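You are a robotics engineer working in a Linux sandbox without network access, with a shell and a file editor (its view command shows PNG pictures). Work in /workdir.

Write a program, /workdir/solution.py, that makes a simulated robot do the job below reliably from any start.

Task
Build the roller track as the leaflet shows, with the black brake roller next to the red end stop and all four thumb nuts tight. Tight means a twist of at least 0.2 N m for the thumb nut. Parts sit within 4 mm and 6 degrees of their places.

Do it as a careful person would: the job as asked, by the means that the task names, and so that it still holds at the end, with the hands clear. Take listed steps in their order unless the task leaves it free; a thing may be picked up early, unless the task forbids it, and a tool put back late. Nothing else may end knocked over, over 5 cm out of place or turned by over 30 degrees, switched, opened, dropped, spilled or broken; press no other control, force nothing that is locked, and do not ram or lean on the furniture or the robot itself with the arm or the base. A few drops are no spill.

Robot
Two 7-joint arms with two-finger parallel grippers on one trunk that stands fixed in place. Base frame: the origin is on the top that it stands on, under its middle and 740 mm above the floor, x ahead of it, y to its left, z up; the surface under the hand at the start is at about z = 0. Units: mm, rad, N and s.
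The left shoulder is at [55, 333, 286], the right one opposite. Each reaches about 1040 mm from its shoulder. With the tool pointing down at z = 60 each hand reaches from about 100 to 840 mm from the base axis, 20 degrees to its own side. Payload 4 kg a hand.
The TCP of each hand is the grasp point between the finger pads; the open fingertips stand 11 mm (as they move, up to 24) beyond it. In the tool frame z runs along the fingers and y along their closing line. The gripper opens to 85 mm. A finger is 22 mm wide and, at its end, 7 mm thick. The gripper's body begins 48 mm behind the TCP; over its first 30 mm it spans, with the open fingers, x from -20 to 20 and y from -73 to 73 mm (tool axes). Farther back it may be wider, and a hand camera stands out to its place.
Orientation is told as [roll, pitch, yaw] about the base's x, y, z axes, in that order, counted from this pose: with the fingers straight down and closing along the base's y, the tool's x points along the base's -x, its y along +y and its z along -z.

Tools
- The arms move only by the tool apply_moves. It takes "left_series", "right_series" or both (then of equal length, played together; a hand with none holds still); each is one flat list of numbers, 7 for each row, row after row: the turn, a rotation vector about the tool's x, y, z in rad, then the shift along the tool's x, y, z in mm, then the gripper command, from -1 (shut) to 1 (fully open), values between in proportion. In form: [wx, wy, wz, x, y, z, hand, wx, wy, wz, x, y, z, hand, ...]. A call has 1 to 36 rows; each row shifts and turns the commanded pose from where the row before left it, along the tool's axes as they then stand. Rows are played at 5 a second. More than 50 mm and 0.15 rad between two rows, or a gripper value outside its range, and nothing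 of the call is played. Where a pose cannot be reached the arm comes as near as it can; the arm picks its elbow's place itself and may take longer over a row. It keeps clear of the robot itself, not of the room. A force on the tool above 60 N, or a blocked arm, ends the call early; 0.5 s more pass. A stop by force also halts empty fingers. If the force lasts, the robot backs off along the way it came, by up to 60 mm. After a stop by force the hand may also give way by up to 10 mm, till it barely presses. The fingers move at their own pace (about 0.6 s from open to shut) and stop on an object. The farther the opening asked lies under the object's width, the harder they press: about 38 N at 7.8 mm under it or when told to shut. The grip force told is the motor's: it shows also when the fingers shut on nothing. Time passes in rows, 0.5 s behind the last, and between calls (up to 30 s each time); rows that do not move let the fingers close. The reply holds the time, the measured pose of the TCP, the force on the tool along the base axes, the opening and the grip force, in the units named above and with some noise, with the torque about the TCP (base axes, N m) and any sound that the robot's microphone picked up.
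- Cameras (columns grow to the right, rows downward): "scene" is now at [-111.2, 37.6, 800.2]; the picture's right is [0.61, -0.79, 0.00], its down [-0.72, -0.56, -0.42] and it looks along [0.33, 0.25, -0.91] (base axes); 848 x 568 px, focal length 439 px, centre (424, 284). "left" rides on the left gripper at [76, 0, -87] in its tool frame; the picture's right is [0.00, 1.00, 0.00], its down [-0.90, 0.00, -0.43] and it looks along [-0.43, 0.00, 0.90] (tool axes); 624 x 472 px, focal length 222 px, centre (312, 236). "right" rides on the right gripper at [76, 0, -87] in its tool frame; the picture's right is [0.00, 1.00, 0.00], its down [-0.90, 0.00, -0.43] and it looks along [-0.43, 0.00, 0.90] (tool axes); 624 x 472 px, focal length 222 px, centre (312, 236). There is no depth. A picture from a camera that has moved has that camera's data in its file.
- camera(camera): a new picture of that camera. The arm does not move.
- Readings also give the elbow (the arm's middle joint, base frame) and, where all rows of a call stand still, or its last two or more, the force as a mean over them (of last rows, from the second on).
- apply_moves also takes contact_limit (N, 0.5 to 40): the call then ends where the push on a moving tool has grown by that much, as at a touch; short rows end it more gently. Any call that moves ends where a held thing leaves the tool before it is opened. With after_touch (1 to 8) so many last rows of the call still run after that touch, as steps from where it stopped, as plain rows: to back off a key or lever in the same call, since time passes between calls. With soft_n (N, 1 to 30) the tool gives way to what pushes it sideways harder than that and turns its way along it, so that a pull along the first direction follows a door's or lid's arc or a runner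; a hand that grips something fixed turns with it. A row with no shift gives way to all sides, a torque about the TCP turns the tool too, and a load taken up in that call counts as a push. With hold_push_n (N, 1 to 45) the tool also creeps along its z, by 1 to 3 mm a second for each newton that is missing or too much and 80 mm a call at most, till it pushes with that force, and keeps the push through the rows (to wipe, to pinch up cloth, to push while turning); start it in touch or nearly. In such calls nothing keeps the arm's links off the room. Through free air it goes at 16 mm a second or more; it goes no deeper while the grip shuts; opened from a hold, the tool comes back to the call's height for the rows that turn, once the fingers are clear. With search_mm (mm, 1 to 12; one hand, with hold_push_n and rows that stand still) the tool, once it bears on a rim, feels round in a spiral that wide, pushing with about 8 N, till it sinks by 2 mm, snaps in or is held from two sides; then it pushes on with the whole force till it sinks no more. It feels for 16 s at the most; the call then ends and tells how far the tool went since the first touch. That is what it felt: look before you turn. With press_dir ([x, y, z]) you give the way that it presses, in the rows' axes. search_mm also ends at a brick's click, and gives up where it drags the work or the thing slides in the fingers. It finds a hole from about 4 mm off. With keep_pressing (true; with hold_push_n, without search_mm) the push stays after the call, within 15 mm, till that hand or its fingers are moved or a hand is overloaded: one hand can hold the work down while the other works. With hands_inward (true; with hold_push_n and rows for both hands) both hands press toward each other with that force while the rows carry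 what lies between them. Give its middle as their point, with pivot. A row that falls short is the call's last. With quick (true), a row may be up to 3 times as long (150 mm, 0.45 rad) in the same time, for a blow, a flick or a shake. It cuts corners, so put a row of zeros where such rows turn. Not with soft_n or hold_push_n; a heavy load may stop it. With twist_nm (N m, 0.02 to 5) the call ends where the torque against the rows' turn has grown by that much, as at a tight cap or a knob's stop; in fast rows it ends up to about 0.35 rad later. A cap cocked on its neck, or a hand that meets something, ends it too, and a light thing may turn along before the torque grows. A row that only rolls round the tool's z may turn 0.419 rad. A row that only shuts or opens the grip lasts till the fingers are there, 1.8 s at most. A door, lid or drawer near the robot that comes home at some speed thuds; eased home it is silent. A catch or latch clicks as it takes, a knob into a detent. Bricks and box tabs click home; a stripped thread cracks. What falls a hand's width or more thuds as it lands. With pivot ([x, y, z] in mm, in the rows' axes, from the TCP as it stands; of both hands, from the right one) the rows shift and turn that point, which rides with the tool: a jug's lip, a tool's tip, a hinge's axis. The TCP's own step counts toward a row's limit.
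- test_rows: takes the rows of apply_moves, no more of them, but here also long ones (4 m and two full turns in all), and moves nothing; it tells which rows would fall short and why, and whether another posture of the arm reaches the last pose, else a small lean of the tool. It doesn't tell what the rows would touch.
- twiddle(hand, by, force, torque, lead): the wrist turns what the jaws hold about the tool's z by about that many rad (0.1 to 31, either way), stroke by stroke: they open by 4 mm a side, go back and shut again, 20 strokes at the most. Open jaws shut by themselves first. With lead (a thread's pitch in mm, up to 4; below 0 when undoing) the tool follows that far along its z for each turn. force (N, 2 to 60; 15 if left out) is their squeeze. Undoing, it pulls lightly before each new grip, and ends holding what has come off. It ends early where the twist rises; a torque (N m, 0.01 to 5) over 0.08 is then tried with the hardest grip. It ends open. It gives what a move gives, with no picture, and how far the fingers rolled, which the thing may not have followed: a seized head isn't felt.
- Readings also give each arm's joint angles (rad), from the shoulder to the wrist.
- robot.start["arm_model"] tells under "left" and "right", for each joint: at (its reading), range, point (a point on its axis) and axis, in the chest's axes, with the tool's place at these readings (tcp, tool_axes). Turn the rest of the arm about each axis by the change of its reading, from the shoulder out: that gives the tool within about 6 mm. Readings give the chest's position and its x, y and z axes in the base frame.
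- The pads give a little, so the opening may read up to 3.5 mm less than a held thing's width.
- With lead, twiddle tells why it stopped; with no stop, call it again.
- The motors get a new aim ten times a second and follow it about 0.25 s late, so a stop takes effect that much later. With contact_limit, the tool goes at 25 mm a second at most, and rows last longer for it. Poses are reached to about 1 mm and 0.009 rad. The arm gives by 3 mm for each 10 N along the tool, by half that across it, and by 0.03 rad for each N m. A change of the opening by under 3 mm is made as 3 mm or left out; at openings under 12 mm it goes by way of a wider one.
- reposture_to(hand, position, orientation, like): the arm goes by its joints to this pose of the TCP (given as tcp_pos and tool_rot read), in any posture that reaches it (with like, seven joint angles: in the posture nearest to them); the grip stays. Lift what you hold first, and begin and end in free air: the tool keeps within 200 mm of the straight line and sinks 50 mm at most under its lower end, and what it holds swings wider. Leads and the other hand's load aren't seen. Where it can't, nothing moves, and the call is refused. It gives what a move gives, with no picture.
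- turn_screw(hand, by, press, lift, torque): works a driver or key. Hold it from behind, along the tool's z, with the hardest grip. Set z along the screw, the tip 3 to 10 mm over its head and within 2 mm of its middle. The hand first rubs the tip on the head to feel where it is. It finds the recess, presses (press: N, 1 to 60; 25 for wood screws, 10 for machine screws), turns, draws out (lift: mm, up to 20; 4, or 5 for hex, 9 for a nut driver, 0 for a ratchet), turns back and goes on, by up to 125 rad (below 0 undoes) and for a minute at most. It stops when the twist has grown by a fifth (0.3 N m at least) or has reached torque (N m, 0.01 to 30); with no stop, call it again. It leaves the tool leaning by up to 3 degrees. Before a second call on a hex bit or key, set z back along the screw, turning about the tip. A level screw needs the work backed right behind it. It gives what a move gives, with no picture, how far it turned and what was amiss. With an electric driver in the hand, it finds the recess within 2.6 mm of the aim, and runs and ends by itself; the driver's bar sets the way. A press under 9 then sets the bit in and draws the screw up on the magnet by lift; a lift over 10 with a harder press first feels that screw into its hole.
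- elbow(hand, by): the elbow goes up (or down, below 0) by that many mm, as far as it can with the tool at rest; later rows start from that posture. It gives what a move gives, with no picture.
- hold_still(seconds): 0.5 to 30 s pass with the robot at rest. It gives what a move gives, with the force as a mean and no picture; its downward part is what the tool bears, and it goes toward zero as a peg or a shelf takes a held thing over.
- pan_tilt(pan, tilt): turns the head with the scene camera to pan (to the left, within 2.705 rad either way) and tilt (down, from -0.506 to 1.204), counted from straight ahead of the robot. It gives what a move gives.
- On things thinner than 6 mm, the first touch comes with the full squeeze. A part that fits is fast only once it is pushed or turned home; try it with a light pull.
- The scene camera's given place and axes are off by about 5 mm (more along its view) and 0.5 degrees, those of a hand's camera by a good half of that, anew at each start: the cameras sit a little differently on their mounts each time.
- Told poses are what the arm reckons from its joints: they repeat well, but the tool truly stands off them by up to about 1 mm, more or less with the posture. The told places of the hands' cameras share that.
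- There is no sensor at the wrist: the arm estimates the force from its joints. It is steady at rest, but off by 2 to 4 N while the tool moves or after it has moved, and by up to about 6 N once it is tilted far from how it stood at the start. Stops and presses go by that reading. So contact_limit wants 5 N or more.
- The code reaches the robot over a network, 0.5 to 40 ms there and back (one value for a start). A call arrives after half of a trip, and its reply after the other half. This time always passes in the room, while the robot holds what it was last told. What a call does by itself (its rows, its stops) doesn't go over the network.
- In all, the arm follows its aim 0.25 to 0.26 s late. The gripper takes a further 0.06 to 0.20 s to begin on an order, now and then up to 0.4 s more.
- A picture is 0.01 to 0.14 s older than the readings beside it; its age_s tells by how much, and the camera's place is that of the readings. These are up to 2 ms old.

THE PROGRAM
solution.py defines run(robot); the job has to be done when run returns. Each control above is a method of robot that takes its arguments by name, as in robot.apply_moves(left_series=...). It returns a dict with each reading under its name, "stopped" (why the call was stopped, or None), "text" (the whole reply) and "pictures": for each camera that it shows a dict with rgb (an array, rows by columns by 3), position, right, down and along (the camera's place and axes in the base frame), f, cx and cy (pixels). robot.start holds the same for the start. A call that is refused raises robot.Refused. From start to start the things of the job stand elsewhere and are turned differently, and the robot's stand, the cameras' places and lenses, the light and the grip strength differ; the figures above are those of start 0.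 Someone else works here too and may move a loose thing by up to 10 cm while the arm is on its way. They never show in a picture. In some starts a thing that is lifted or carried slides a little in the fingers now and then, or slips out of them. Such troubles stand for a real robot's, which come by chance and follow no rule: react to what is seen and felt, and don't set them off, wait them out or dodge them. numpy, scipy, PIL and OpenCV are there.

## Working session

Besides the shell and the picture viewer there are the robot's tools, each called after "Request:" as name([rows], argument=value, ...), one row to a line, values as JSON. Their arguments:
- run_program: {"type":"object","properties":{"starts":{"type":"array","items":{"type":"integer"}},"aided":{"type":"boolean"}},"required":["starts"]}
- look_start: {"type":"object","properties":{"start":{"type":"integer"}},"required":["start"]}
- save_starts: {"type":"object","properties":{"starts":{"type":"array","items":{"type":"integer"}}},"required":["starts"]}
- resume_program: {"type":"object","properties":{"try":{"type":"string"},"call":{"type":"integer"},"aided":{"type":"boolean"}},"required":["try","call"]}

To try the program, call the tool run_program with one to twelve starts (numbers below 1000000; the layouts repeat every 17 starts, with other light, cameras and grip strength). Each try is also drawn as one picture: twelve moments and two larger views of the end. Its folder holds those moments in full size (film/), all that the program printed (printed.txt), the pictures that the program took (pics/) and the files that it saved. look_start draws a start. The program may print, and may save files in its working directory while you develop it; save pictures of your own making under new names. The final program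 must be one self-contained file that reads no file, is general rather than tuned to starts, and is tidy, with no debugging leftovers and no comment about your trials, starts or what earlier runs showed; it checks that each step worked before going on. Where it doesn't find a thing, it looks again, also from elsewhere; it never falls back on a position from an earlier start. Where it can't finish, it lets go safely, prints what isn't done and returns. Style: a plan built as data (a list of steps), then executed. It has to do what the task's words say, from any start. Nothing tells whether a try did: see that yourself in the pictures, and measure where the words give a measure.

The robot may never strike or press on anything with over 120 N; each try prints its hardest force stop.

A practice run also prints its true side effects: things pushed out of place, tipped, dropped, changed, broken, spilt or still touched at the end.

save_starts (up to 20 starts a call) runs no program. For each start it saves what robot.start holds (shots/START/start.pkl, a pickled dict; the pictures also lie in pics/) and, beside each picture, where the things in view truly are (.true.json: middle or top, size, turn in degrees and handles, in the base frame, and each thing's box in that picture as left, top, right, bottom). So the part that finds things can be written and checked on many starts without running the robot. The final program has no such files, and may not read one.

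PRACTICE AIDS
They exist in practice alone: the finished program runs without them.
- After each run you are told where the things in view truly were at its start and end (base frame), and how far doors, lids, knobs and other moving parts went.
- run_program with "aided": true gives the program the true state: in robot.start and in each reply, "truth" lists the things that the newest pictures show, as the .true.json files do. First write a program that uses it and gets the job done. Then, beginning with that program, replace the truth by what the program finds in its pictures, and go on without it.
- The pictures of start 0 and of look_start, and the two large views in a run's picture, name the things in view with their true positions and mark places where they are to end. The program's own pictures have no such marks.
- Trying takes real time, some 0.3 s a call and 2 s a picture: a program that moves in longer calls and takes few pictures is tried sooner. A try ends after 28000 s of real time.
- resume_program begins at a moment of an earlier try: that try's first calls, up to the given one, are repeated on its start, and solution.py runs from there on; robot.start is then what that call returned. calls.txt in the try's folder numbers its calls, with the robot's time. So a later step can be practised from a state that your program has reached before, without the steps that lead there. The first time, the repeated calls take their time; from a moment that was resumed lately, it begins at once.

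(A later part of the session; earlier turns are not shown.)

Request:
run_program(starts=[17,18,21,22,24,26,47,48,36,37], aided=true)

```text
start 17: the simulator could not run this start; take another

start 18: the simulator could not run this start; take another

start 21: the program ran to its end; ended at 823 s after 419 calls; force stops 0; side effects: none; picture: runs/029_start21/film.png
truly, at the start (base frame, mm): track roller middle [383.0, 825.0, 22.0], turned 75.0 degrees; track roller middle [372.0, 784.0, 22.0], turned 75.0 degrees; track roller middle [350.0, 701.0, 22.0], turned 75.0 degrees; track roller middle [339.0, 659.0, 22.0], turned 75.0 degrees; brake roller middle [362.0, 748.0, 22.0], turned 75.0 degrees; end stop middle [425.0, 29.0, 26.0], turned -71.0 degrees; guide rail middle [299.0, 215.0, 16.0], turned 175.0 degrees; guide rail middle [353.0, 132.0, 16.0], turned -176.0 degrees; thumb nut middle [87.0, 140.0, 8.0], turned -157.0 degrees; thumb nut middle [143.0, 128.0, 8.0], turned 90.0 degrees; thumb nut middle [239.0, 21.0, 8.0], turned 146.0 degrees; thumb nut middle [297.0, 15.0, 8.0], turned 114.0 degrees; network card middle [380.0, -100.0, 26.0], turned -90.0 degrees; roll guide middle [285.0, -75.0, 27.0], turned -90.0 degrees; roll guide middle [285.0, -125.0, 27.0], turned -90.0 degrees; peel bar middle [205.0, -95.0, 14.0], turned -90.0 degrees
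truly, at the end (base frame, mm): track roller middle [304.0, 396.0, 30.0], turned 90.0 degrees; track roller middle [306.0, 446.0, 30.0], turned 90.0 degrees; track roller middle [304.0, 496.0, 30.0], turned 90.0 degrees; track roller middle [306.0, 546.0, 30.0], turned 90.0 degrees; brake roller middle [304.0, 346.0, 30.0], turned -90.0 degrees; end stop middle [303.0, 306.0, 40.0], turned -90.0 degrees; guide rail middle [237.0, 420.0, 56.0], turned -90.0 degrees; guide rail middle [372.0, 421.0, 56.0], turned -90.0 degrees; thumb nut middle [373.0, 268.0, 56.0], turned 137.0 degrees; thumb nut middle [237.0, 268.0, 56.0], turned 37.0 degrees; thumb nut middle [373.0, 572.0, 56.0], turned 120.0 degrees; thumb nut middle [237.0, 572.0, 56.0], turned -164.0 degrees; spare printer cover middle [375.0, -695.0, 32.0], turned -90.0 degrees; battery pack middle [225.0, -730.0, 28.0], turned -90.0 degrees; bearing clip middle [215.0, -670.0, 9.0], turned -90.0 degrees; bearing clip middle [215.0, -615.0, 9.0], turned -90.0 degrees
check the track: not confirmed: fit thumb nut 1
Not done: check the track

start 22: the program ran to its end; ended at 1051 s after 499 calls; force stops 0; side effects: none; picture: runs/029_start22/film.png
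truly, at the start (base frame, mm): track roller middle [143.0, 811.0, 22.0], turned 127.0 degrees; track roller middle [169.0, 776.0, 22.0], turned 127.0 degrees; track roller middle [220.0, 707.0, 22.0], turned 127.0 degrees; track roller middle [246.0, 673.0, 22.0], turned 127.0 degrees; brake roller middle [191.0, 746.0, 22.0], turned 127.0 degrees; end stop middle [338.0, 37.0, 26.0], turned -172.0 degrees; guide rail middle [328.0, 205.0, 16.0], turned -1.0 degrees; guide rail middle [307.0, 152.0, 16.0], turned -1.0 degrees; thumb nut middle [98.0, 63.0, 8.0], turned -175.0 degrees; thumb nut middle [168.0, 86.0, 8.0], turned -2.0 degrees; thumb nut middle [286.0, 53.0, 8.0], turned 86.0 degrees; thumb nut middle [288.0, 5.0, 8.0], turned 84.0 degrees; network card middle [330.0, -100.0, 26.0], turned -90.0 degrees; roller rest middle [193.0, 744.0, 6.0], turned -53.0 degrees; roll guide middle [235.0, -75.0, 27.0], turned -90.0 degrees; roll guide middle [235.0, -125.0, 27.0], turned -90.0 degrees
truly, at the end (base frame, mm): track roller middle [256.0, 396.0, 30.0], turned 90.0 degrees; track roller middle [254.0, 446.0, 30.0], turned 90.0 degrees; track roller middle [255.0, 496.0, 30.0], turned 90.0 degrees; track roller middle [255.0, 545.0, 30.0], turned 90.0 degrees; brake roller middle [254.0, 345.0, 30.0], turned 90.0 degrees; end stop middle [253.0, 305.0, 40.0], turned -90.0 degrees; guide rail middle [186.0, 421.0, 56.0], turned 90.0 degrees; guide rail middle [324.0, 421.0, 56.0], turned 90.0 degrees; thumb nut middle [187.0, 268.0, 56.0], turned 132.0 degrees; thumb nut middle [323.0, 268.0, 56.0], turned -60.0 degrees; thumb nut middle [187.0, 572.0, 56.0], turned 140.0 degrees; thumb nut middle [323.0, 572.0, 56.0], turned 21.0 degrees; spare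 printer cover middle [325.0, -695.0, 32.0], turned -90.0 degrees; battery pack middle [175.0, -730.0, 28.0], turned -90.0 degrees; bearing clip middle [165.0, -670.0, 9.0], turned -90.0 degrees; bearing clip middle [165.0, -615.0, 9.0], turned -90.0 degrees
tighten thumb nut 2: the fingers did not get the nut
tighten thumb nut 2: the nut is not tight
check the track: not confirmed: fit thumb nut 1, fit thumb nut 2
Not done: check the track

start 24: the program ran to its end; ended at 996 s after 519 calls; force stops 0; side effects: none; picture: runs/029_start24/film.png
truly, at the start (base frame, mm): track roller middle [284.0, 596.0, 22.0], turned 92.0 degrees; track roller middle [285.0, 553.0, 22.0], turned 92.0 degrees; track roller middle [288.0, 467.0, 22.0], turned 92.0 degrees; track roller middle [289.0, 424.0, 22.0], turned 92.0 degrees; brake roller middle [286.0, 515.0, 22.0], turned 92.0 degrees; end stop middle [558.0, -95.0, 26.0], turned -76.0 degrees; guide rail middle [281.0, -41.0, 16.0], turned 1.0 degrees; guide rail middle [247.0, -94.0, 16.0], turned -4.0 degrees; thumb nut middle [129.0, -149.0, 8.0], turned 2.0 degrees; thumb nut middle [132.0, -249.0, 8.0], turned 163.0 degrees; thumb nut middle [368.0, -198.0, 8.0], turned 29.0 degrees; thumb nut middle [295.0, -201.0, 8.0], turned 23.0 degrees; leaflet middle [564.0, 217.0, 133.0], turned -77.0 degrees; roller rest middle [286.0, 512.0, 6.0], turned -88.0 degrees; roll guide middle [285.0, -325.0, 27.0], turned -90.0 degrees
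truly, at the end (base frame, mm): track roller middle [306.0, 146.0, 30.0], turned 90.0 degrees; track roller middle [305.0, 195.0, 30.0], turned 90.0 degrees; track roller middle [304.0, 246.0, 30.0], turned 90.0 degrees; track roller middle [305.0, 296.0, 30.0], turned 90.0 degrees; brake roller middle [306.0, 96.0, 30.0], turned 90.0 degrees; end stop middle [303.0, 55.0, 40.0], turned -90.0 degrees; guide rail middle [237.0, 169.0, 56.0], turned 90.0 degrees; guide rail middle [373.0, 171.0, 56.0], turned -90.0 degrees; thumb nut middle [237.0, 18.0, 56.0], turned -11.0 degrees; thumb nut middle [373.0, 18.0, 56.0], turned 55.0 degrees; thumb nut middle [237.0, 322.0, 56.0], turned -116.0 degrees; thumb nut middle [373.0, 322.0, 56.0], turned -99.0 degrees; yellow route label middle [266.0, 856.0, 75.0], turned -90.0 degrees; spare printer base middle [301.0, -720.0, 28.0], turned -90.0 degrees; purple route label middle [266.0, 917.0, 75.0], turned -90.0 degrees; narrow label roll middle [405.0, -505.0, 37.0], turned 0.0 degrees
fit guide rail 1: the guide rail is not in its seat
check the track: not confirmed: fit thumb nut 2
Not done: check the track

start 26: the program ran to its end; ended at 1007 s after 527 calls; force stops 0; side effects: none; picture: runs/029_start26/film.png
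truly, at the start (base frame, mm): track roller middle [176.0, 461.0, 22.0], turned 108.0 degrees; track roller middle [190.0, 420.0, 22.0], turned 108.0 degrees; track roller middle [216.0, 338.0, 22.0], turned 108.0 degrees; track roller middle [230.0, 297.0, 22.0], turned 108.0 degrees; brake roller middle [201.0, 384.0, 22.0], turned 108.0 degrees; end stop middle [416.0, -238.0, 26.0], turned -95.0 degrees; guide rail middle [101.0, -152.0, 16.0], turned 178.0 degrees; guide rail middle [340.0, -197.0, 16.0], turned 0.0 degrees; thumb nut middle [147.0, -256.0, 8.0], turned 91.0 degrees; thumb nut middle [288.0, -331.0, 8.0], turned 54.0 degrees; thumb nut middle [282.0, -253.0, 8.0], turned 60.0 degrees; thumb nut middle [500.0, -306.0, 8.0], turned -158.0 degrees; leaflet middle [547.0, 77.0, 133.0], turned -77.0 degrees; roller rest middle [202.0, 382.0, 6.0], turned -72.0 degrees; yellow route label middle [266.0, 756.0, 75.0], turned -90.0 degrees
truly, at the end (base frame, mm): track roller middle [305.0, 96.0, 30.0], turned 90.0 degrees; track roller middle [306.0, 46.0, 30.0], turned 90.0 degrees; track roller middle [305.0, 145.0, 30.0], turned 90.0 degrees; track roller middle [305.0, 196.0, 30.0], turned 90.0 degrees; brake roller middle [304.0, -5.0, 30.0], turned 90.0 degrees; end stop middle [304.0, -45.0, 40.0], turned -90.0 degrees; guide rail middle [237.0, 71.0, 56.0], turned 90.0 degrees; guide rail middle [373.0, 71.0, 56.0], turned -90.0 degrees; thumb nut middle [237.0, 222.0, 56.0], turned -40.0 degrees; thumb nut middle [373.0, 222.0, 56.0], turned 143.0 degrees; thumb nut middle [237.0, -82.0, 56.0], turned 14.0 degrees; thumb nut middle [373.0, -82.0, 56.0], turned 114.0 degrees; print head middle [305.0, -605.0, 19.0], turned -90.0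 degrees; narrow label roll middle [405.0, -605.0, 37.0], turned 0.0 degrees; platen roller middle [229.0, -602.0, 17.0], turned 0.0 degrees; parts board middle [330.0, -605.0, 6.0], turned -90.0 degrees
fit guide rail 2: the guide rail is not in its seat
tighten thumb nut 2: the fingers did not get the nut
tighten thumb nut 2: the fingers did not get the nut
The track is built.

start 47: the program ran to its end; ended at 823 s after 420 calls; force stops 0; side effects: none; picture: runs/029_start47/film.png
truly, at the start (base frame, mm): track roller middle [296.0, 423.0, 22.0], turned 99.0 degrees; track roller middle [303.0, 380.0, 22.0], turned 99.0 degrees; track roller middle [317.0, 295.0, 22.0], turned 99.0 degrees; track roller middle [324.0, 253.0, 22.0], turned 99.0 degrees; brake roller middle [309.0, 343.0, 22.0], turned 99.0 degrees; end stop middle [410.0, -323.0, 26.0], turned -91.0 degrees; guide rail middle [217.0, -187.0, 16.0], turned -4.0 degrees; guide rail middle [351.0, -252.0, 16.0], turned -2.0 degrees; thumb nut middle [12.0, -216.0, 8.0], turned -61.0 degrees; thumb nut middle [145.0, -283.0, 8.0], turned 163.0 degrees; thumb nut middle [161.0, -351.0, 8.0], turned 99.0 degrees; thumb nut middle [265.0, -345.0, 8.0], turned 106.0 degrees; leaflet middle [559.0, 61.0, 133.0], turned -89.0 degrees; roller rest middle [310.0, 340.0, 6.0], turned -81.0 degrees
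truly, at the end (base frame, mm): track roller middle [254.0, 45.0, 30.0], turned 90.0 degrees; track roller middle [254.0, -5.0, 30.0], turned 90.0 degrees; track roller middle [255.0, 96.0, 30.0], turned 90.0 degrees; track roller middle [254.0, 146.0, 30.0], turned 90.0 degrees; brake roller middle [254.0, -55.0, 30.0], turned 90.0 degrees; end stop middle [254.0, -95.0, 40.0], turned -90.0 degrees; guide rail middle [187.0, 19.0, 56.0], turned 90.0 degrees; guide rail middle [324.0, 21.0, 56.0], turned 90.0 degrees; thumb nut middle [323.0, -132.0, 56.0], turned -111.0 degrees; thumb nut middle [187.0, -132.0, 56.0], turned 91.0 degrees; thumb nut middle [323.0, 172.0, 56.0], turned -62.0 degrees; thumb nut middle [187.0, 172.0, 56.0], turned 44.0 degrees; yellow route label middle [216.0, 706.0, 75.0], turned -90.0 degrees; purple route label middle [216.0, 767.0, 75.0], turned -90.0 degrees; narrow label roll middle [355.0, -655.0, 37.0], turned 0.0 degrees; print head middle [255.0, -655.0, 19.0], turned -90.0 degrees
The track is built.

start 48: the program ran to its end; ended at 1000 s after 507 calls; force stops 0; side effects: none; picture: runs/029_start48/film.png
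truly, at the start (base frame, mm): track roller middle [117.0, 216.0, 22.0], turned 102.0 degrees; track roller middle [126.0, 174.0, 22.0], turned 102.0 degrees; track roller middle [144.0, 90.0, 22.0], turned 102.0 degrees; track roller middle [153.0, 48.0, 22.0], turned 102.0 degrees; brake roller middle [133.0, 138.0, 22.0], turned 102.0 degrees; end stop middle [653.0, -329.0, 26.0], turned -40.0 degrees; guide rail middle [339.0, -387.0, 16.0], turned 28.0 degrees; guide rail middle [521.0, -323.0, 16.0], turned 45.0 degrees; thumb nut middle [566.0, -449.0, 8.0], turned 157.0 degrees; thumb nut middle [401.0, -558.0, 8.0], turned 169.0 degrees; thumb nut middle [499.0, -440.0, 8.0], turned 15.0 degrees; thumb nut middle [680.0, -424.0, 8.0], turned -176.0 degrees; leaflet middle [523.0, 67.0, 133.0], turned -45.0 degrees; peel bar middle [601.0, -594.0, 14.0], turned -45.0 degrees; roll guide middle [643.0, -523.0, 27.0], turned -45.0 degrees; roll guide middle [679.0, -559.0, 27.0], turned -45.0 degrees
truly, at the end (base frame, mm): track roller middle [325.0, -177.0, 30.0], turned 135.0 degrees; track roller middle [289.0, -141.0, 30.0], turned 135.0 degrees; track roller middle [254.0, -106.0, 30.0], turned 135.0 degrees; track roller middle [220.0, -70.0, 30.0], turned 135.0 degrees; brake roller middle [360.0, -212.0, 30.0], turned 135.0 degrees; end stop middle [388.0, -241.0, 40.0], turned -45.0 degrees; guide rail middle [259.0, -208.0, 56.0], turned -45.0 degrees; guide rail middle [355.0, -111.0, 56.0], turned 135.0 degrees; thumb nut middle [248.0, -4.0, 56.0], turned 142.0 degrees; thumb nut middle [367.0, -315.0, 56.0], turned 94.0 degrees; thumb nut middle [152.0, -100.0, 56.0], turned 11.0 degrees; thumb nut middle [463.0, -218.0, 56.0], turned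 98.0 degrees
fit guide rail 2: stopped in row 4 (right hand): the held thing left the tool; the commanded pose is now the measured one
tighten thumb nut 4: the fingers did not get the nut
The track is built.

start 36: the program ran to its end; ended at 1149 s after 559 calls; force stops 0; side effects: none; picture: runs/029_start36/film.png
truly, at the start (base frame, mm): track roller middle [286.0, 671.0, 22.0], turned 116.0 degrees; track roller middle [305.0, 633.0, 22.0], turned 116.0 degrees; track roller middle [342.0, 555.0, 22.0], turned 116.0 degrees; track roller middle [361.0, 516.0, 22.0], turned 116.0 degrees; brake roller middle [321.0, 599.0, 22.0], turned 116.0 degrees; end stop middle [430.0, -91.0, 26.0], turned -87.0 degrees; guide rail middle [328.0, 53.0, 16.0], turned 4.0 degrees; guide rail middle [340.0, 3.0, 16.0], turned 0.0 degrees; thumb nut middle [32.0, 107.0, 8.0], turned -178.0 degrees; thumb nut middle [98.0, -152.0, 8.0], turned -50.0 degrees; thumb nut middle [305.0, -68.0, 8.0], turned 62.0 degrees; thumb nut middle [224.0, -142.0, 8.0], turned -173.0 degrees; roller rest middle [322.0, 596.0, 6.0], turned -64.0 degrees; leaflet middle [576.0, 383.0, 133.0], turned -86.0 degrees; yellow route label middle [266.0, 956.0, 75.0], turned -90.0 degrees; roll guide middle [285.0, -225.0, 27.0], turned -90.0 degrees
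truly, at the end (base frame, mm): track roller middle [304.0, 246.0, 30.0], turned 90.0 degrees; track roller middle [304.0, 295.0, 30.0], turned 90.0 degrees; track roller middle [305.0, 345.0, 30.0], turned 90.0 degrees; track roller middle [306.0, 395.0, 30.0], turned 90.0 degrees; brake roller middle [305.0, 195.0, 30.0], turned 90.0 degrees; end stop middle [304.0, 155.0, 40.0], turned -90.0 degrees; guide rail middle [237.0, 269.0, 56.0], turned -90.0 degrees; guide rail middle [373.0, 270.0, 56.0], turned -90.0 degrees; thumb nut middle [373.0, 118.0, 56.0], turned 175.0 degrees; thumb nut middle [237.0, 118.0, 56.0], turned -132.0 degrees; thumb nut middle [237.0, 422.0, 56.0], turned 101.0 degrees; thumb nut middle [373.0, 422.0, 56.0], turned -160.0 degrees; spare printer base middle [301.0, -620.0, 28.0], turned -90.0 degrees; bearing clip middle [215.0, -765.0, 9.0], turned -90.0 degrees; spare printer cover middle [375.0, -845.0, 32.0], turned -90.0 degrees; bearing clip middle [215.0, -820.0, 9.0], turned -90.0 degrees
tighten thumb nut 1: the fingers did not get the nut
tighten thumb nut 1: the fingers did not get the nut
tighten thumb nut 2: the fingers did not get the nut
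tighten thumb nut 2: the fingers did not get the nut
tighten thumb nut 2: the nut is not tight
check the track: not confirmed: fit thumb nut 1
Not done: check the track

start 37: the program ran to its end; ended at 833 s after 421 calls; force stops 0; side effects: none; picture: runs/029_start37/film.png
truly, at the start (base frame, mm): track roller middle [415.0, 470.0, 22.0], turned 85.0 degrees; track roller middle [411.0, 427.0, 22.0], turned 85.0 degrees; track roller middle [403.0, 341.0, 22.0], turned 85.0 degrees; track roller middle [399.0, 299.0, 22.0], turned 85.0 degrees; brake roller middle [407.0, 390.0, 22.0], turned 85.0 degrees; end stop middle [447.0, -269.0, 26.0], turned -79.0 degrees; guide rail middle [430.0, 21.0, 16.0], turned 86.0 degrees; guide rail middle [189.0, -197.0, 16.0], turned -176.0 degrees; thumb nut middle [156.0, -314.0, 8.0], turned -166.0 degrees; thumb nut middle [150.0, -375.0, 8.0], turned -51.0 degrees; thumb nut middle [315.0, -262.0, 8.0], turned 99.0 degrees; thumb nut middle [422.0, -330.0, 8.0], turned -145.0 degrees; leaflet middle [592.0, 33.0, 133.0], turned -97.0 degrees; roller rest middle [407.0, 387.0, 6.0], turned -95.0 degrees
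truly, at the end (base frame, mm): track roller middle [306.0, 95.0, 30.0], turned 90.0 degrees; track roller middle [305.0, 45.0, 30.0], turned 90.0 degrees; track roller middle [306.0, 145.0, 30.0], turned 90.0 degrees; track roller middle [306.0, 195.0, 30.0], turned 90.0 degrees; brake roller middle [305.0, -6.0, 30.0], turned 90.0 degrees; end stop middle [304.0, -45.0, 40.0], turned -90.0 degrees; guide rail middle [373.0, 71.0, 56.0], turned 90.0 degrees; guide rail middle [238.0, 71.0, 56.0], turned -90.0 degrees; thumb nut middle [237.0, -82.0, 56.0], turned 118.0 degrees; thumb nut middle [373.0, -82.0, 56.0], turned -148.0 degrees; thumb nut middle [237.0, 222.0, 56.0], turned -20.0 degrees; thumb nut middle [373.0, 222.0, 56.0], turned -155.0 degrees; yellow route label middle [266.0, 756.0, 75.0], turned -90.0 degrees; purple route label middle [266.0, 817.0, 75.0], turned -90.0 degrees; print head middle [305.0, -605.0, 19.0], turned -90.0 degrees; narrow label roll middle [405.0, -605.0, 37.0], turned 0.0 degrees
The track is built.
```

```bash
cd /workdir && wc -l src/*.py && cat src/60_job.py
```

```text
   98 src/10_base.py
  154 src/15_shapes.py
  128 src/20_view.py
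  105 src/30_search.py
  176 src/40_fit.py
   56 src/45_room.py
  250 src/50_arm.py
  749 src/60_job.py
 1716 total
# ---------------------------------------------------------------- the plan

@dataclass(frozen=True, eq=False)
class Step:
    action: str          # a method of Job
    text: str
    part: Part = None
    seat: tuple = None   # x, y, z and yaw of the part in the frame's axes


ACROSS = np.pi / 2
NUT_LOOSE, NUT_TIGHT = 62.0, 56.0    # heights of a nut's middle
PLAN = [
    Step("survey", "find the frame"),
    Step("calibrate", "measure the frame"),
    *[Step("fit", f"fit track roller {k + 1}", ROLLER, (SLOTS[k], 0, 30, ACROSS)) for k in range(4)],
    Step("fit", "fit the brake roller", BRAKE, (SLOTS[4], 0, 30, ACROSS)),
    Step("fit", "fit the end stop", STOP, (SLOTS[5], 0, 40, ACROSS)),
    *[Step("fit", f"fit guide rail {k + 1}", RAIL, (0, y, 56, 0)) for k, y in enumerate((STUD_Y, -STUD_Y))],
    *[Step(action, f"{action} thumb nut {k + 1}", NUT, (*stud, NUT_LOOSE, 0))
      for k, stud in enumerate(STUDS) for action in ("fit", "tighten")],
    Step("inspect", "check the track"),
]
ATTEMPTS = 6
CLEAR = 86.0         # fingertips and loads travel at this height or above
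STAND_OFF = flat_pose(0, 0, -70)    # of a hand from a part that the other one holds
TWIST = 0.28         # N m that a nut has to resist, twice in a row
THREAD = 2 * np.pi * (NUT_LOOSE - NUT_TIGHT)    # rad from its first turn to its seat


@dataclass
class Piece:
    """A part as a picture shows it."""
    part: Part
    pose: np.ndarray
    quality: float

    def is_at(self, other):
        return overlap(self.part, self.pose, other)


@dataclass
class Move:
    """One way to take a part from where it lies to a goal."""
    cost: float
    arm: Arm
    part: Part
    lying: np.ndarray
    goal: np.ndarray
    grip: np.ndarray      # the tool in the part's axes
    relay: bool = False   # the goal is a spot on the table, on the way to the seat
    taking: np.ndarray = None    # in the part's axes, the other hand's tool that takes it over at the goal


def above(tool, width):
    """The pose over a grip from which the hand looks and travels."""
    return raised(tool, max(35.0, CLEAR + finger_tip(width) - tool[2, 3]))


def lifted(part, placed):
    """The part at the height at which it is carried."""
    return raised(placed, max(25.0, CLEAR + part.half[2] - placed[2, 3]))


def levelled(placed):
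    return flat_pose(*placed[:3, 3], heading(placed))


def misplacement(part, placed, seat):
    """How far the part's ends are from those of its seat: along, across and in height."""
    length = 0 if part is NUT else part.half[0]
    ends = apply(inverse(seat) @ placed, [[-length, 0, 0], [length, 0, 0]])
    return np.abs(ends[ends[:, 0].argsort()] - [[-length, 0, 0], [length, 0, 0]]).max(0)


class Job:
    """What is known of the table, and the actions that the plan names."""

    def __init__(self, robot):
        self.robot = robot
        readings = dict(robot.start)
        self.arms = [Arm(robot, name, readings) for name in HANDS]
        self.arm = None
        self.room = Room([arm.shoulder for arm in self.arms])
        self.views = deque(maxlen=7)
        self.frame = None
        self.fitted = {}    # step: pose of its part
        self.turned = {}    # step: rad that its nut has been turned
        self.upset = set()  # kinds of parts that have given trouble, and may have fallen over
        self.move = None    # the one under way
        self.failed = []    # moves that ended in trouble

    # ------------------------------------------------------------ getting about

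    def way(self, arm, goal):
        """Poses that rise to the travelling height and lead to a goal."""
        if arm.load is None:
            rise = CLEAR + finger_tip(arm.opening) - arm.aim[2, 3]
        else:
            part, hold = arm.load
            rise = CLEAR - apply(arm.aim @ hold, np.vstack(part.body))[:, 2].min()
        start = arm.polar_now()
        poses = between(arm.aim, raised(arm.aim, rise), 25) + [raised(arm.aim, rise)] if rise > 8 else []
        start[2] += rise * bool(poses)
        poses += route(arm, self.room, start, arm.polar(goal[None])[0]) + [goal]
        return [tool for a, b in zip([arm.aim] + poses, poses) for tool in between(a, b, 49, 0.148)]

    def travel(self, arm, goal):
        """Go to a pose. Where the robot is in its own way, step aside, unwind the arm and go on from there."""
        arm.parked = False
        stopped = arm.play(self.way(arm, goal))
        if stopped == "out of reach":
            steps = np.array([pose(shift) @ arm.aim for shift in rod(60, 0, 25, 2)])
            arm.ease(steps[np.minimum(arm.leeway(steps), self.room.clearance(steps, arm.spheres) / 20).argmax()])
            if np.abs(arm.reading("joint angles"))[[0, 2, 4]].max() > 2.3:
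                arm.unwind()
            arm.follow(self.way(arm, goal))
        elif stopped:
            raise Trouble(stopped)

    def park(self, arm):
        """Put a hand aside, high up on its own side."""
        if arm.parked:
            return
        now = arm.polar_now()
        spots = [(430, bearing, 310) for bearing in (1.0, 1.4, 1.9)] + [(350, bearing, 520) for bearing in (-0.5, -0.2)]
        places = np.array([[radius, arm.side * bearing, z, np.clip(now[3] + change, 1.2, 5.1), 0, 0]
                           for radius, bearing, z in spots for change in (-1, 0, 1)])
        tools = arm.from_polar(places)
        cost = row_count(now, places) + 30 * ramp(self.room.clearance(tools, arm.spheres), 80, 0)
        cost += 100 * (places[:, 2] > 500) + 30 * ramp(np.linalg.norm((tools - self.frame)[:, :2, 3], axis=1), 600, 300)
        for index, place in enumerate(places):
            arc = np.linspace([place[0], now[1], *place[2:]], place, 12)
            cost[index] += 1000 * (self.room.to_wall(arm.from_polar(arc)[:, :3, 3]).min() < 95)
        self.travel(arm, tools[cost.argmin()])
        arm.parked = True

    def other(self, arm):
        return self.arms[arm is self.arms[0]]

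    def use(self, arm):
        self.arm = arm
        self.park(self.other(arm))

    def distance_cost(self, arm, tools):
        return row_count(arm.polar_now(), arm.polar(tools)) / 50 + 0.5 * (arm is not self.arm)

    def viewpoint(self, arm, points, height, spins):
        """The best pose to see the points from, with its cost."""
        centre = points.mean(0)
        spots = flat_pose(*centre[:2], height)[None] + np.zeros((81, 1, 1))
        spots[:, :3, 3] += grid(*[np.linspace(-280, 280, 9)] * 2, [0])
        spots[:, :3, :3] = TOOL_DOWN
        places = np.array([[*place[:3], spin, 0, lean] for place in arm.polar(spots)
                           for spin in spins for lean in (-0.35, 0, 0.25)])
        tools = arm.from_polar(places)
        cost = effort(arm, self.room, tools, hand_spheres(85)) + 4 * (1 - arm.sees(tools, points))
        cost += np.linalg.norm(apply_each(tools, arm.mount[:3, 3]) - centre, axis=1) / 150
        return cost.min(), tools[cost.argmin()]

    # ------------------------------------------------------------ looking

    def keep(self, view):
        self.room.note(view)
        self.views.appendleft(view)
        return view

    def look_from_head(self):
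        return self.keep(View(self.robot.camera(camera="scene")["pictures"]["scene"]))

    def look(self, arm, in_depth=False):
        """A picture from a hand; in depth, with a second one from beside it."""
        view, here = arm.look(), arm.aim
        sides = np.array([raised(here, 15) @ flat_pose(0, shift, 0) for shift in (110, -110, 70, -70)])
        costs = effort(arm, self.room, sides, arm.spheres) + [0, 0, 1, 1]
        if in_depth and np.isfinite(costs.min()):
            with suppress(Trouble):
                arm.line(sides[costs.argmin()])
                view.sights.append(arm.look())
            arm.line(here)
        return self.keep(view)

    def look_at(self, centre, size=130, height=215):
        """Show a patch of the table to the hand that sees it best."""
        points = centre * [1, 1, 0] + grid(*[np.linspace(-size, size, 5)] * 2, [20])
        points = points[self.room.distance(points) > 0]
        options = []
        for arm in self.arms if len(points) else []:
            cost, tool = self.viewpoint(arm, points, height, np.linspace(0.8, 5.5, 6))
            options.append((cost + self.distance_cost(arm, tool[None])[0], arm, tool))
        cost, arm, tool = min(options, key=lambda option: option[0], default=(np.inf, None, None))
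        if np.isinf(cost):
            return None
        self.use(arm)
        arm.opening = 85
        with suppress(Trouble):
            self.travel(arm, tool)
        return self.look(arm)

    def pictures(self):
        """The latest pictures of the table, then new ones from all around."""
        yield from list(self.views)
        yield self.look_from_head()
        back = flat_pose(*self.frame[:3, 3], heading(self.room.wall))
        for x, y in ((0, -380), (0, 380), (0, 0), (-200, -300), (-200, 300), (-200, 0), (200, -380),
                     (200, 380), (0, -620), (0, 620), (170, 0)):
            view = self.look_at(apply(back, [x, y, 0]))
            if view is not None:
                yield view

    def built(self, kinds=(*ROLLERS, STOP, RAIL, NUT)):
        """(solids, pose) of the parts on the frame."""
        return [(step.part.body, placed) for step, placed in self.fitted.items() if step.part in kinds]

    def on_frame(self, placed, half_length=0):
        points = apply(inverse(self.frame) @ placed, grid(np.linspace(-1, 1, 7) * half_length, [0], [0]))
        return (np.abs(points[:, :2]) < [BAR_END + 12, BAR_Y + 22]).all(1).any()

    def find(self, part, view):
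        """The loose parts of a kind that a picture shows, the surest first."""
        kinds = [part] + [kind for kind in FALLEN if kind.upright is part and part in self.upset]
        for kind in set(kinds) - set(view.found):
            view.found[kind] = [self.measure(kind, view, guess, score)
                                for score, guess in self.search(kind, view) if score > 0.4]
        taken = view.outdated + [placed for step, placed in self.fitted.items() if step.part is part]
        found = []
        for piece in sorted(sum((view.found[kind] for kind in kinds), []), key=lambda piece: -piece.quality):
            if piece.quality > (0.45 if piece.part.upright else 0.3) and not any(map(piece.is_at, taken)):
                found.append(piece)
                taken.append(piece.pose)
        return found

    def search(self, part, view):
        """Likely places of a part on the mat, within reach of the frame."""
        eye = view.camera[:3, 3]
        window = TABLE if view.tool is None else Window(*eye[:2], *[np.clip(2 * eye[2], 380, 600)] * 2)
        allowed = TABLE.values(cv2.blur(self.room.bare, (41, 41)), window.points) > 0.15
        allowed &= (self.room.distance(window.points) > 0) & window.inside(self.frame, 750, 420)
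        if NUT in (part, part.upright):
            places = search_nuts(view) if part is NUT else search_fallen_nuts(view, part.levels[0])
            on_studs = silhouette(view, self.built([NUT]))
            places = [(score, place) for score, place in places if not view.values(on_studs, place[None, :3, 3])[0]]
        else:
            places = search_part(view, part, window, allowed)
        return [(score, place) for score, place in places
                if window.values(allowed, place[:3, 3]) and np.linalg.norm(place[:2, 3] - eye[:2]) < 2 * eye[2]]

    def measure(self, part, view, guess, score):
        """Fit a part to a likely place, in each way in which it may lie there."""
        ways = [(part.levels[0], 0.0)]
        if view.tool is not None and self.on_frame(guess, part.half[0]):
            ways += [(level, 0.0) for level in part.levels[1:]]
            if len(view.sights) > 1 and part.half[0] > 20:
                ways += product((part.half[2] + 22, part.levels[1] + 10), np.array([-1, 1]) * 18 / part.half[0])
        yaws = [0.0] if part.symmetry > 1 else np.arange(0, 2 * np.pi, np.pi / 4 if part.tipped else np.pi)
        pieces = []
        for (level, tilt), yaw in product(ways, yaws):
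            start = flat_pose(*view.on_level(view.project(guess[:3, 3]), level), heading(guess) + yaw) @ pitched(tilt)
            depth, rock = 5 if part in ROLLERS else 0.5, 0.001
            if level != part.levels[0]:
                depth, rock = (5, 0.08) if len(view.sights) > 1 else (2, 0.005)
            swing = 0.4 if part.tipped else 0.06
            placed, share = fit(view, part.model, start, [10, 6, depth, 0.001, rock, swing], (10, 6, 3, 2))
            if RAIL in (part, part.upright) and share > 0.3:
                placed, share = fit(view, part.model, slid(view, part, placed, 75), [4, 2, depth, 0.001, rock, 0.01])
            share *= ramp(filling(view, part, placed), 0.55, 0.8) * (0.6 + 0.4 * score)
            pieces.append(Piece(part, placed, share * (0.92 if part.upright else 1)))
        return max(pieces, key=lambda piece: piece.quality)

    def frame_in(self, view, hidden):
        """The frame's pose as this picture shows it."""
        placed, share = fit(view, frame_model, self.frame, [1.2, 1.2, 0.6, 0.001, 0.001, 0.003], (5, 3, 2), hidden)
        return levelled(placed) if share > 0.3 and apart(placed, self.frame) < 4 else self.frame

    def seat_in(self, view, step, hidden):
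        """A step's seat as this picture shows it."""
        if step.part is not NUT:
            return self.frame_in(view, hidden + self.built()) @ flat_pose(*step.seat)
        guess = self.frame @ flat_pose(*step.seat[:2], 0)
        stud, share = fit(view, stud_model, guess, [1.2, 1.2, 0.2, 0, 0, 0], (4, 3, 2), hidden)
        return raised(stud if share > 0.4 and apart(stud, guess) < 3.5 else guess, step.seat[2])

    def seated(self, step, view):
        """The part's pose, if the picture shows it in its seat."""
        part = step.part
        hidden = self.built({RAIL: (*ROLLERS, STOP, NUT), NUT: ()}.get(part, (RAIL,)))
        seat = self.frame @ flat_pose(*step.seat) if part is NUT else self.seat_in(view, step, [])
        rock = 0.001 if part is NUT else 0.005 if part is RAIL and len(view.sights) == 1 else 0.04
        placed, share = fit(view, part.model, seat, [1, 0.7, 2, 0.001, 0.004, 0.003], (4, 3, 2), hidden)
        elsewhere, other = fit(view, part.model, seat, [3, 2, 3, 0.001, rock, 0.02], hidden=hidden)
        if other > share + 0.05:
            placed, share = elsewhere, other
        limits = [4, 4, 9] if part is NUT else [4.5, 4, 6]
        shown = share > 0.4 and filling(view, part, placed, hidden) > 0.7
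        return placed if shown and (misplacement(part, placed, seat) < limits).all() else None

    # ------------------------------------------------------------ choosing a grip
< truncated lines 308-463 >
... NUT in (part, part.upright) else [slid(view, part, expected, 45)]
        if share < 0.5:
            guesses += [expected @ nudge([slide, 0, drop, 0, tilt, 0])
                        for slide, drop, tilt in product((0, -8, 8), (0, -6), (0, -0.15, 0.15))]
        for guess in guesses:
            placed, other = fit(view, part.model, guess, [4, 0.4, 3, 0.003, 0.05, 0.003], (10, 6, 3, 2))
            if other > share + 0.12 or np.linalg.norm((guess - expected)[:3, 3]) > 8 and other > share + 0.02:
                best, share = placed, other
        if share < 0.3:
            raise Trouble(f"the {part.name} is not in the fingers as it should be")
        arm.load = part, inverse(view.tool) @ best

    def insert(self, step, move):
        """Carry the part over its seat, measure both in one picture, and set it in."""
        arm, part = move.arm, step.part
        turned = inverse(self.frame @ flat_pose(*step.seat)) @ move.goal
        outward = self.frame[:3, 1] * np.sign(step.seat[1]) * (part is RAIL)
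        hover = pose(-24 * outward) @ lifted(part, move.goal) @ flat_pose(22 * (part is NUT), 0, 0)
        lead = (STUD_TOP if part in (RAIL, NUT) else BAR_TOP) + part.half[2] + 7 - step.seat[2]
        ends = np.outer((-1, 1), [{RAIL: STUD_X, NUT: 0}.get(part, BAR_Y), 0, 0]) - UP * part.half[2]
        for _ in range(3):
            if self.on_frame(arm.tool) and arm.is_caught():
                return
            self.travel(arm, hover @ inverse(arm.load[1]))
            view = arm.look()
            self.measure_load(arm, view)
            hold = arm.load[1]
            seat = self.seat_in(view, step, [(part.body, view.tool @ hold)]) @ turned @ inverse(hold)
            if np.isinf(effort(arm, self.room, seat[None], hand_spheres(part.opening))[0]):
                break
            arm.settle(raised(seat, lead), 0.6, apply(hold, ends))
            if part is RAIL and arm.sink(seat[2, 3] + 10) < 3:    # on its studs, it keeps outward, off the rollers' ends
                arm.ease(raised(pose(1.3 * outward) @ arm.aim, seat[2, 3] + 8 - arm.tool[2, 3]))
            short = arm.sink(seat[2, 3])
            if not arm.holds(part):
                break
            if short < (3.5 if part in (RAIL, NUT) else 7):
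                return
        if not (arm.holds(part) and self.on_frame(arm.tool) and arm.is_caught()):
            raise Trouble(f"the {part.name} did not go into its seat")

    def hand_over(self, move):
        """Pass a fallen part to the other hand, which gets it upright, and lay it down again."""
        giver, taker, part = move.arm, self.other(move.arm), move.part
        self.travel(giver, move.goal @ inverse(giver.load[1]))
        self.measure_load(giver, giver.look())
        grip = giver.tool @ giver.load[1] @ move.taking
        taker.opening = part.upright.opening + 12
        self.travel(taker, grip @ STAND_OFF)
        if not taker.ease(grip):
            taker.grip(0)
        leaving = giver if taker.holds(part.upright) else taker
        taker.load = part.upright, inverse(move.taking) @ ON_SIDE
        leaving.load = None
        leaving.grip(part.opening if leaving is giver else part.upright.opening + 12)
        self.arm = self.other(leaving)
        leaving.line(leaving.aim @ STAND_OFF)
        self.recover()

    def set_down(self, arm, spot):
        """Lay the part on the table."""
        self.travel(arm, lifted(arm.load[0], spot) @ inverse(arm.load[1]))
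        with suppress(Trouble):
            self.measure_load(arm, arm.look())
        arm.ease(raised(spot, -2) @ inverse(arm.load[1]))

    def release(self, arm, opening, in_depth=False):
        """Let go, rise and look at the place."""
        arm.load = None
        arm.grip(opening)
        arm.line(above(arm.aim, opening), 20)
        return self.look(arm, in_depth)

    def recover(self):
        """After trouble: empty the hand with care, and see how things stand."""
        arm = self.arm
        if arm is None or arm.parked:
            return
        with suppress(Trouble):
            self.use(arm)
        if arm.load is not None and arm.holds(arm.load[0]):
            part, hold = arm.load
            placed = arm.aim @ hold
            spots = list(islice(self.free_spots(part, placed[:3, 3], heading(placed) + np.array([0, -0.8, 0.8, 1.6])), 400))
            costs = [effort(arm, self.room, [spot, lifted(part, spot)] @ inverse(hold), arm.spheres).max()
                     + row_count(arm.polar_now(), arm.polar([spot] @ inverse(hold))[0]) / 30 for spot in spots]
            for index in np.argsort(costs)[:np.isfinite(costs).sum()][:15:5]:
                with suppress(Trouble, self.robot.Refused):
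                    self.set_down(arm, spots[index])
                    break
            if arm.holds(part):
                arm.ease(raised(arm.aim, part.half[2] - (arm.aim @ hold)[2, 3] - 2))
        self.release(arm, max(arm.width + 7, 34))

    # ------------------------------------------------------------ the plan's actions

    def survey(self, _):
        """Find the frame, the wall and the leaflets."""
        if self.views:
            pan, tilt = self.robot.start["head pan, tilt"]
            self.robot.pan_tilt(pan=pan + 0.35 * (-1) ** len(self.views), tilt=min(tilt, 1.1))
            self.look_from_head()
        else:
            for view in [arm.first_view for arm in self.arms] + [View(self.robot.start["pictures"]["scene"])]:
                self.keep(view)
        score, frame = search_frame(self.views)
        if score < 0.4:
            raise Trouble("the frame is not in view")
        self.room.find_wall(frame)
        self.frame = flat_pose(*frame[:3, 3], heading(self.room.wall) - ACROSS)
        leaflets = search_leaflets(self.views, TABLE, self.frame, heading(self.room.wall), 5)
        self.room.leaflets = [place for score, place in leaflets
                              if score > 0.5 and 60 < apply(inverse(self.frame), place[:3, 3])[1] < 330]

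    def calibrate(self, _):
        """Let each hand see the frame from several sides; that measures the frame and the hand's camera."""
        tops = apply(self.frame, np.vstack(FRAME_TOPS))
        views = {}
        for arm in reversed(self.arms):
            self.use(arm)
            arm.opening, arm.mount, views[arm] = 85, MOUNT, []
            for spin in sorted((0.9, 2.4, 3.9, 5.4), reverse=bool(arm.polar_now()[3] > np.pi)):
                cost, tool = self.viewpoint(arm, tops, 150, (spin - 0.3, spin, spin + 0.3))
                if cost < 7:
                    self.travel(arm, tool)
                    views[arm].append(arm.look())
        frame, doubt = self.frame, 20.0
        for arm in sorted(self.arms, key=lambda arm: np.linalg.norm(arm.shoulder - frame[:3, 3])):
            shifts = (0, -9, 9, -18, 18) if doubt > 1 else (0,)    # one edge of a slot can pass for the other
            error, measured, share = max((calibrate(views[arm], frame @ flat_pose(shift, 0, 0), doubt) for shift in shifts),
                                         key=lambda result: result[2])
            if share < 0.45:
                raise Trouble("the frame was not seen well")
            arm.mount = MOUNT @ error
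            for view in views[arm]:
                view.camera = view.tool @ arm.mount
                del view.free
            frame, doubt = levelled(measured), 0.7
        views = sum(views.values(), [])
        self.frame = frame if stop_end_votes(views, frame) > 0 else frame @ flat_pose(0, 0, 0, np.pi)
        for index, leaflet in enumerate(self.room.leaflets):
            window = Window(*leaflet[:2, 3], 300, 300, 2.5)
            score, place = search_leaflets(views, window, frame, heading(leaflet), 1)[0]
            if score > 0.6 and apart(place, leaflet) < 40:
                self.room.leaflets[index] = place
        for view in views:
            self.room.note(view)
        self.views.appendleft(views[-1])

    def fit(self, step):
        """Take a part to its seat, by way of a spot on the table if no hand reaches both."""
        part, goal = step.part, self.frame @ flat_pose(*step.seat)
        for _ in range(6):
            move = self.approach(part, goal)
            placed = self.seated(step, self.views[0]) if overlap(part, move.lying, goal) else None
            if placed is None:
                self.pick(move)
                if move.taking is not None:
                    self.hand_over(move)
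                    continue
                if move.relay:
                    self.set_down(move.arm, move.goal)
                    self.release(move.arm, move.part.opening)
                    continue
                self.insert(step, move)
                placed = self.seated(step, self.release(move.arm, part.opening, part is RAIL))
            if placed is not None:
                self.fitted[step] = placed
                return
            break
        raise Trouble(f"the {part.name} is not in its seat")

    def sectors(self, stud):
        """For each hand and lean, the widest range of yaws in which it can turn a nut: (worth, arm, grip, low, high)."""
        for arm, lean in product(self.arms, (0, -0.3, 0.3, -0.42, 0.42)):
            grip = NUT.grip(0, lean)
            room_for_elbow = self.room.to_wall(np.array([arm.shoulder, (arm.shoulder + stud) / 2])).min()
            half = np.clip((room_for_elbow - 140) / 130, 1.2, 2.4)
            yaws = np.arctan2(*(stud - arm.shoulder)[1::-1]) + np.pi + np.arange(-half, half + 0.01, 0.1)
            tools = np.array([flat_pose(*stud, yaw) @ grip for yaw in yaws])
            free = (arm.leeway(tools) > 0.05) & (self.room.clearance(tools, hand_spheres(NUT.opening)) > 12)
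            for usable, run_ in groupby(zip(yaws, free), key=lambda pair: pair[1]):
                low, *_, high = [yaw for yaw, _ in run_] * 2
                if usable and high - low > 0.55:
                    yield (high - low) * (0.3 if lean else 1) * (1.5 if arm is self.arm else 1), arm, grip, low, high

    def tighten(self, step):
        """Run a nut down in strokes of the wrist, until it resists with enough twist."""
        stud = apply(self.frame, [*step.seat[:2], NUT_TIGHT + 0.5])
        sectors = list(self.sectors(stud))
        if not sectors:
            raise Trouble("no hand can turn this nut")
        _, arm, grip, low, high = max(sectors, key=lambda sector: sector[0])
        self.use(arm)
        arm.opening = NUT.opening
        middle = (low + high) / 2
        yaw = np.clip(middle + wrap(tool_yaw(arm.aim) - middle), low, high)
        over = above(flat_pose(*stud, yaw) @ grip, NUT.opening)
        if apart(arm.aim, over) > 8 or angle_between(arm.aim, over) > 0.1:
            self.travel(arm, over)
            self.look(arm)
        nut = self.seated(step, self.views[0])
        if nut is None:
            fitting = next(other for other in PLAN if other.seat == step.seat)
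            self.fitted.pop(fitting, None)
            self.turned[step] = 0.0
            self.fit(fitting)
            raise Trouble("the nut had left its stud")
        stud[:2] = nut[:2, 3]
        tool = flat_pose(*stud, yaw) @ grip
        arm.settle(raised(tool, 24), 1.0)
        arm.reach_down(tool[2, 3])
        stops = 0
        while stops < 2 and self.turned.get(step, 0.0) < THREAD + 20:
            done = self.turned.get(step, 0.0)
            running = done < THREAD - 3
            length = min(high - low, THREAD - 2 - done if running else 2.0)
            start = yaw if yaw - low > min(length, 1.5) else middle + length / 2
            yaw, resisted = self.stroke(arm, stud, grip, yaw, start, max(low, start - length), not running)
            self.turned[step] = done + start - yaw
            stops = stops + 1 if resisted else 0
        start = max(yaw, low + 0.4)    # a stop by twist eases back a little, so a plain stroke comes last
        self.stroke(arm, stud, grip, yaw, start, start - 0.4, False)
        view = self.release(arm, NUT.opening)
        if stops < 2 or self.seated(step, view) is None:
            self.turned[step] = THREAD / 2
            raise Trouble("the nut is not tight")

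    @staticmethod
    def stroke(arm, stud, grip, yaw, start, end, feeling):
        """Turn back open from yaw to start, then shut toward end. Returns the yaw reached and if the nut resisted."""
        def roll(a, b, fast):
            step = 0.4 if fast and grip[2, 2] < -0.999 else 0.14
            return [flat_pose(*stud, angle) @ grip for angle in np.linspace(a, b, int(abs(b - a) / step) + 2)]

        back = roll(yaw, start, True)
        arm.aim = arm.tool
        back[:1] = between(arm.aim, back[0])
        stopped = arm.play(back + back[-1:], [NUT.opening] * len(back) + [0])
        if stopped or not arm.holds(NUT):
            raise Trouble(stopped or "the fingers did not get the nut")
        arm.opening = 0
        stopped = arm.play(roll(start, end, not feeling)[1:], **{"twist_nm": TWIST} if feeling else {})
        arm.grip(NUT.opening)
        if stopped and "torque grew" not in stopped:
            raise Trouble(stopped)
        return end + wrap(tool_yaw(arm.tool) - end), bool(stopped)

    def inspect(self, _):
        """See that all parts are still in their seats."""
        unseen = list(self.fitted)
        for x in (0, -90, 90):
            view = self.look_at(apply(self.frame, [x, 0, 0]), 120, 190)
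            unseen = [step for step in unseen if view is None or self.seated(step, view) is None]
            if not unseen:
                return
        raise Trouble("not confirmed: " + ", ".join(step.text for step in unseen))

    def leave(self):
        for arm in sorted(self.arms, key=lambda arm: arm is not self.arm):
            with suppress(Trouble):
                self.park(arm)

    def carry_out(self, step):
        """Try a step several times. Returns whether it is done."""
        for _ in range(1 if step.action == "inspect" else ATTEMPTS):
            self.move = None
            try:
                getattr(self, step.action)(step)
                return True
            except (Trouble, self.robot.Refused) as trouble:
                print(f"{step.text}: {trouble}")
                self.upset.add(step.part)
                self.failed += [self.move] if self.move else []
            with suppress(Trouble, self.robot.Refused):
                self.recover()
        return False


def overlap(part, a, b):
    """Whether two poses of a part can only be the same piece."""
    along, across = np.abs(apply(inverse(b), a[:3, 3])[:2])
    return along < 1.2 * part.half[0] and across < part.half[1] + 6


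def apply_each(poses, point):
    return ride(poses, np.array([point]))[:, 0]


def run(robot):
    job = Job(robot)
    left_to_do = list(PLAN)
    while left_to_do and job.carry_out(left_to_do[0]):
        left_to_do.pop(0)
    if job.frame is not None:
        job.leave()
    print("Not done: " + "; ".join(step.text for step in left_to_do) if left_to_do else "The track is built.")
```

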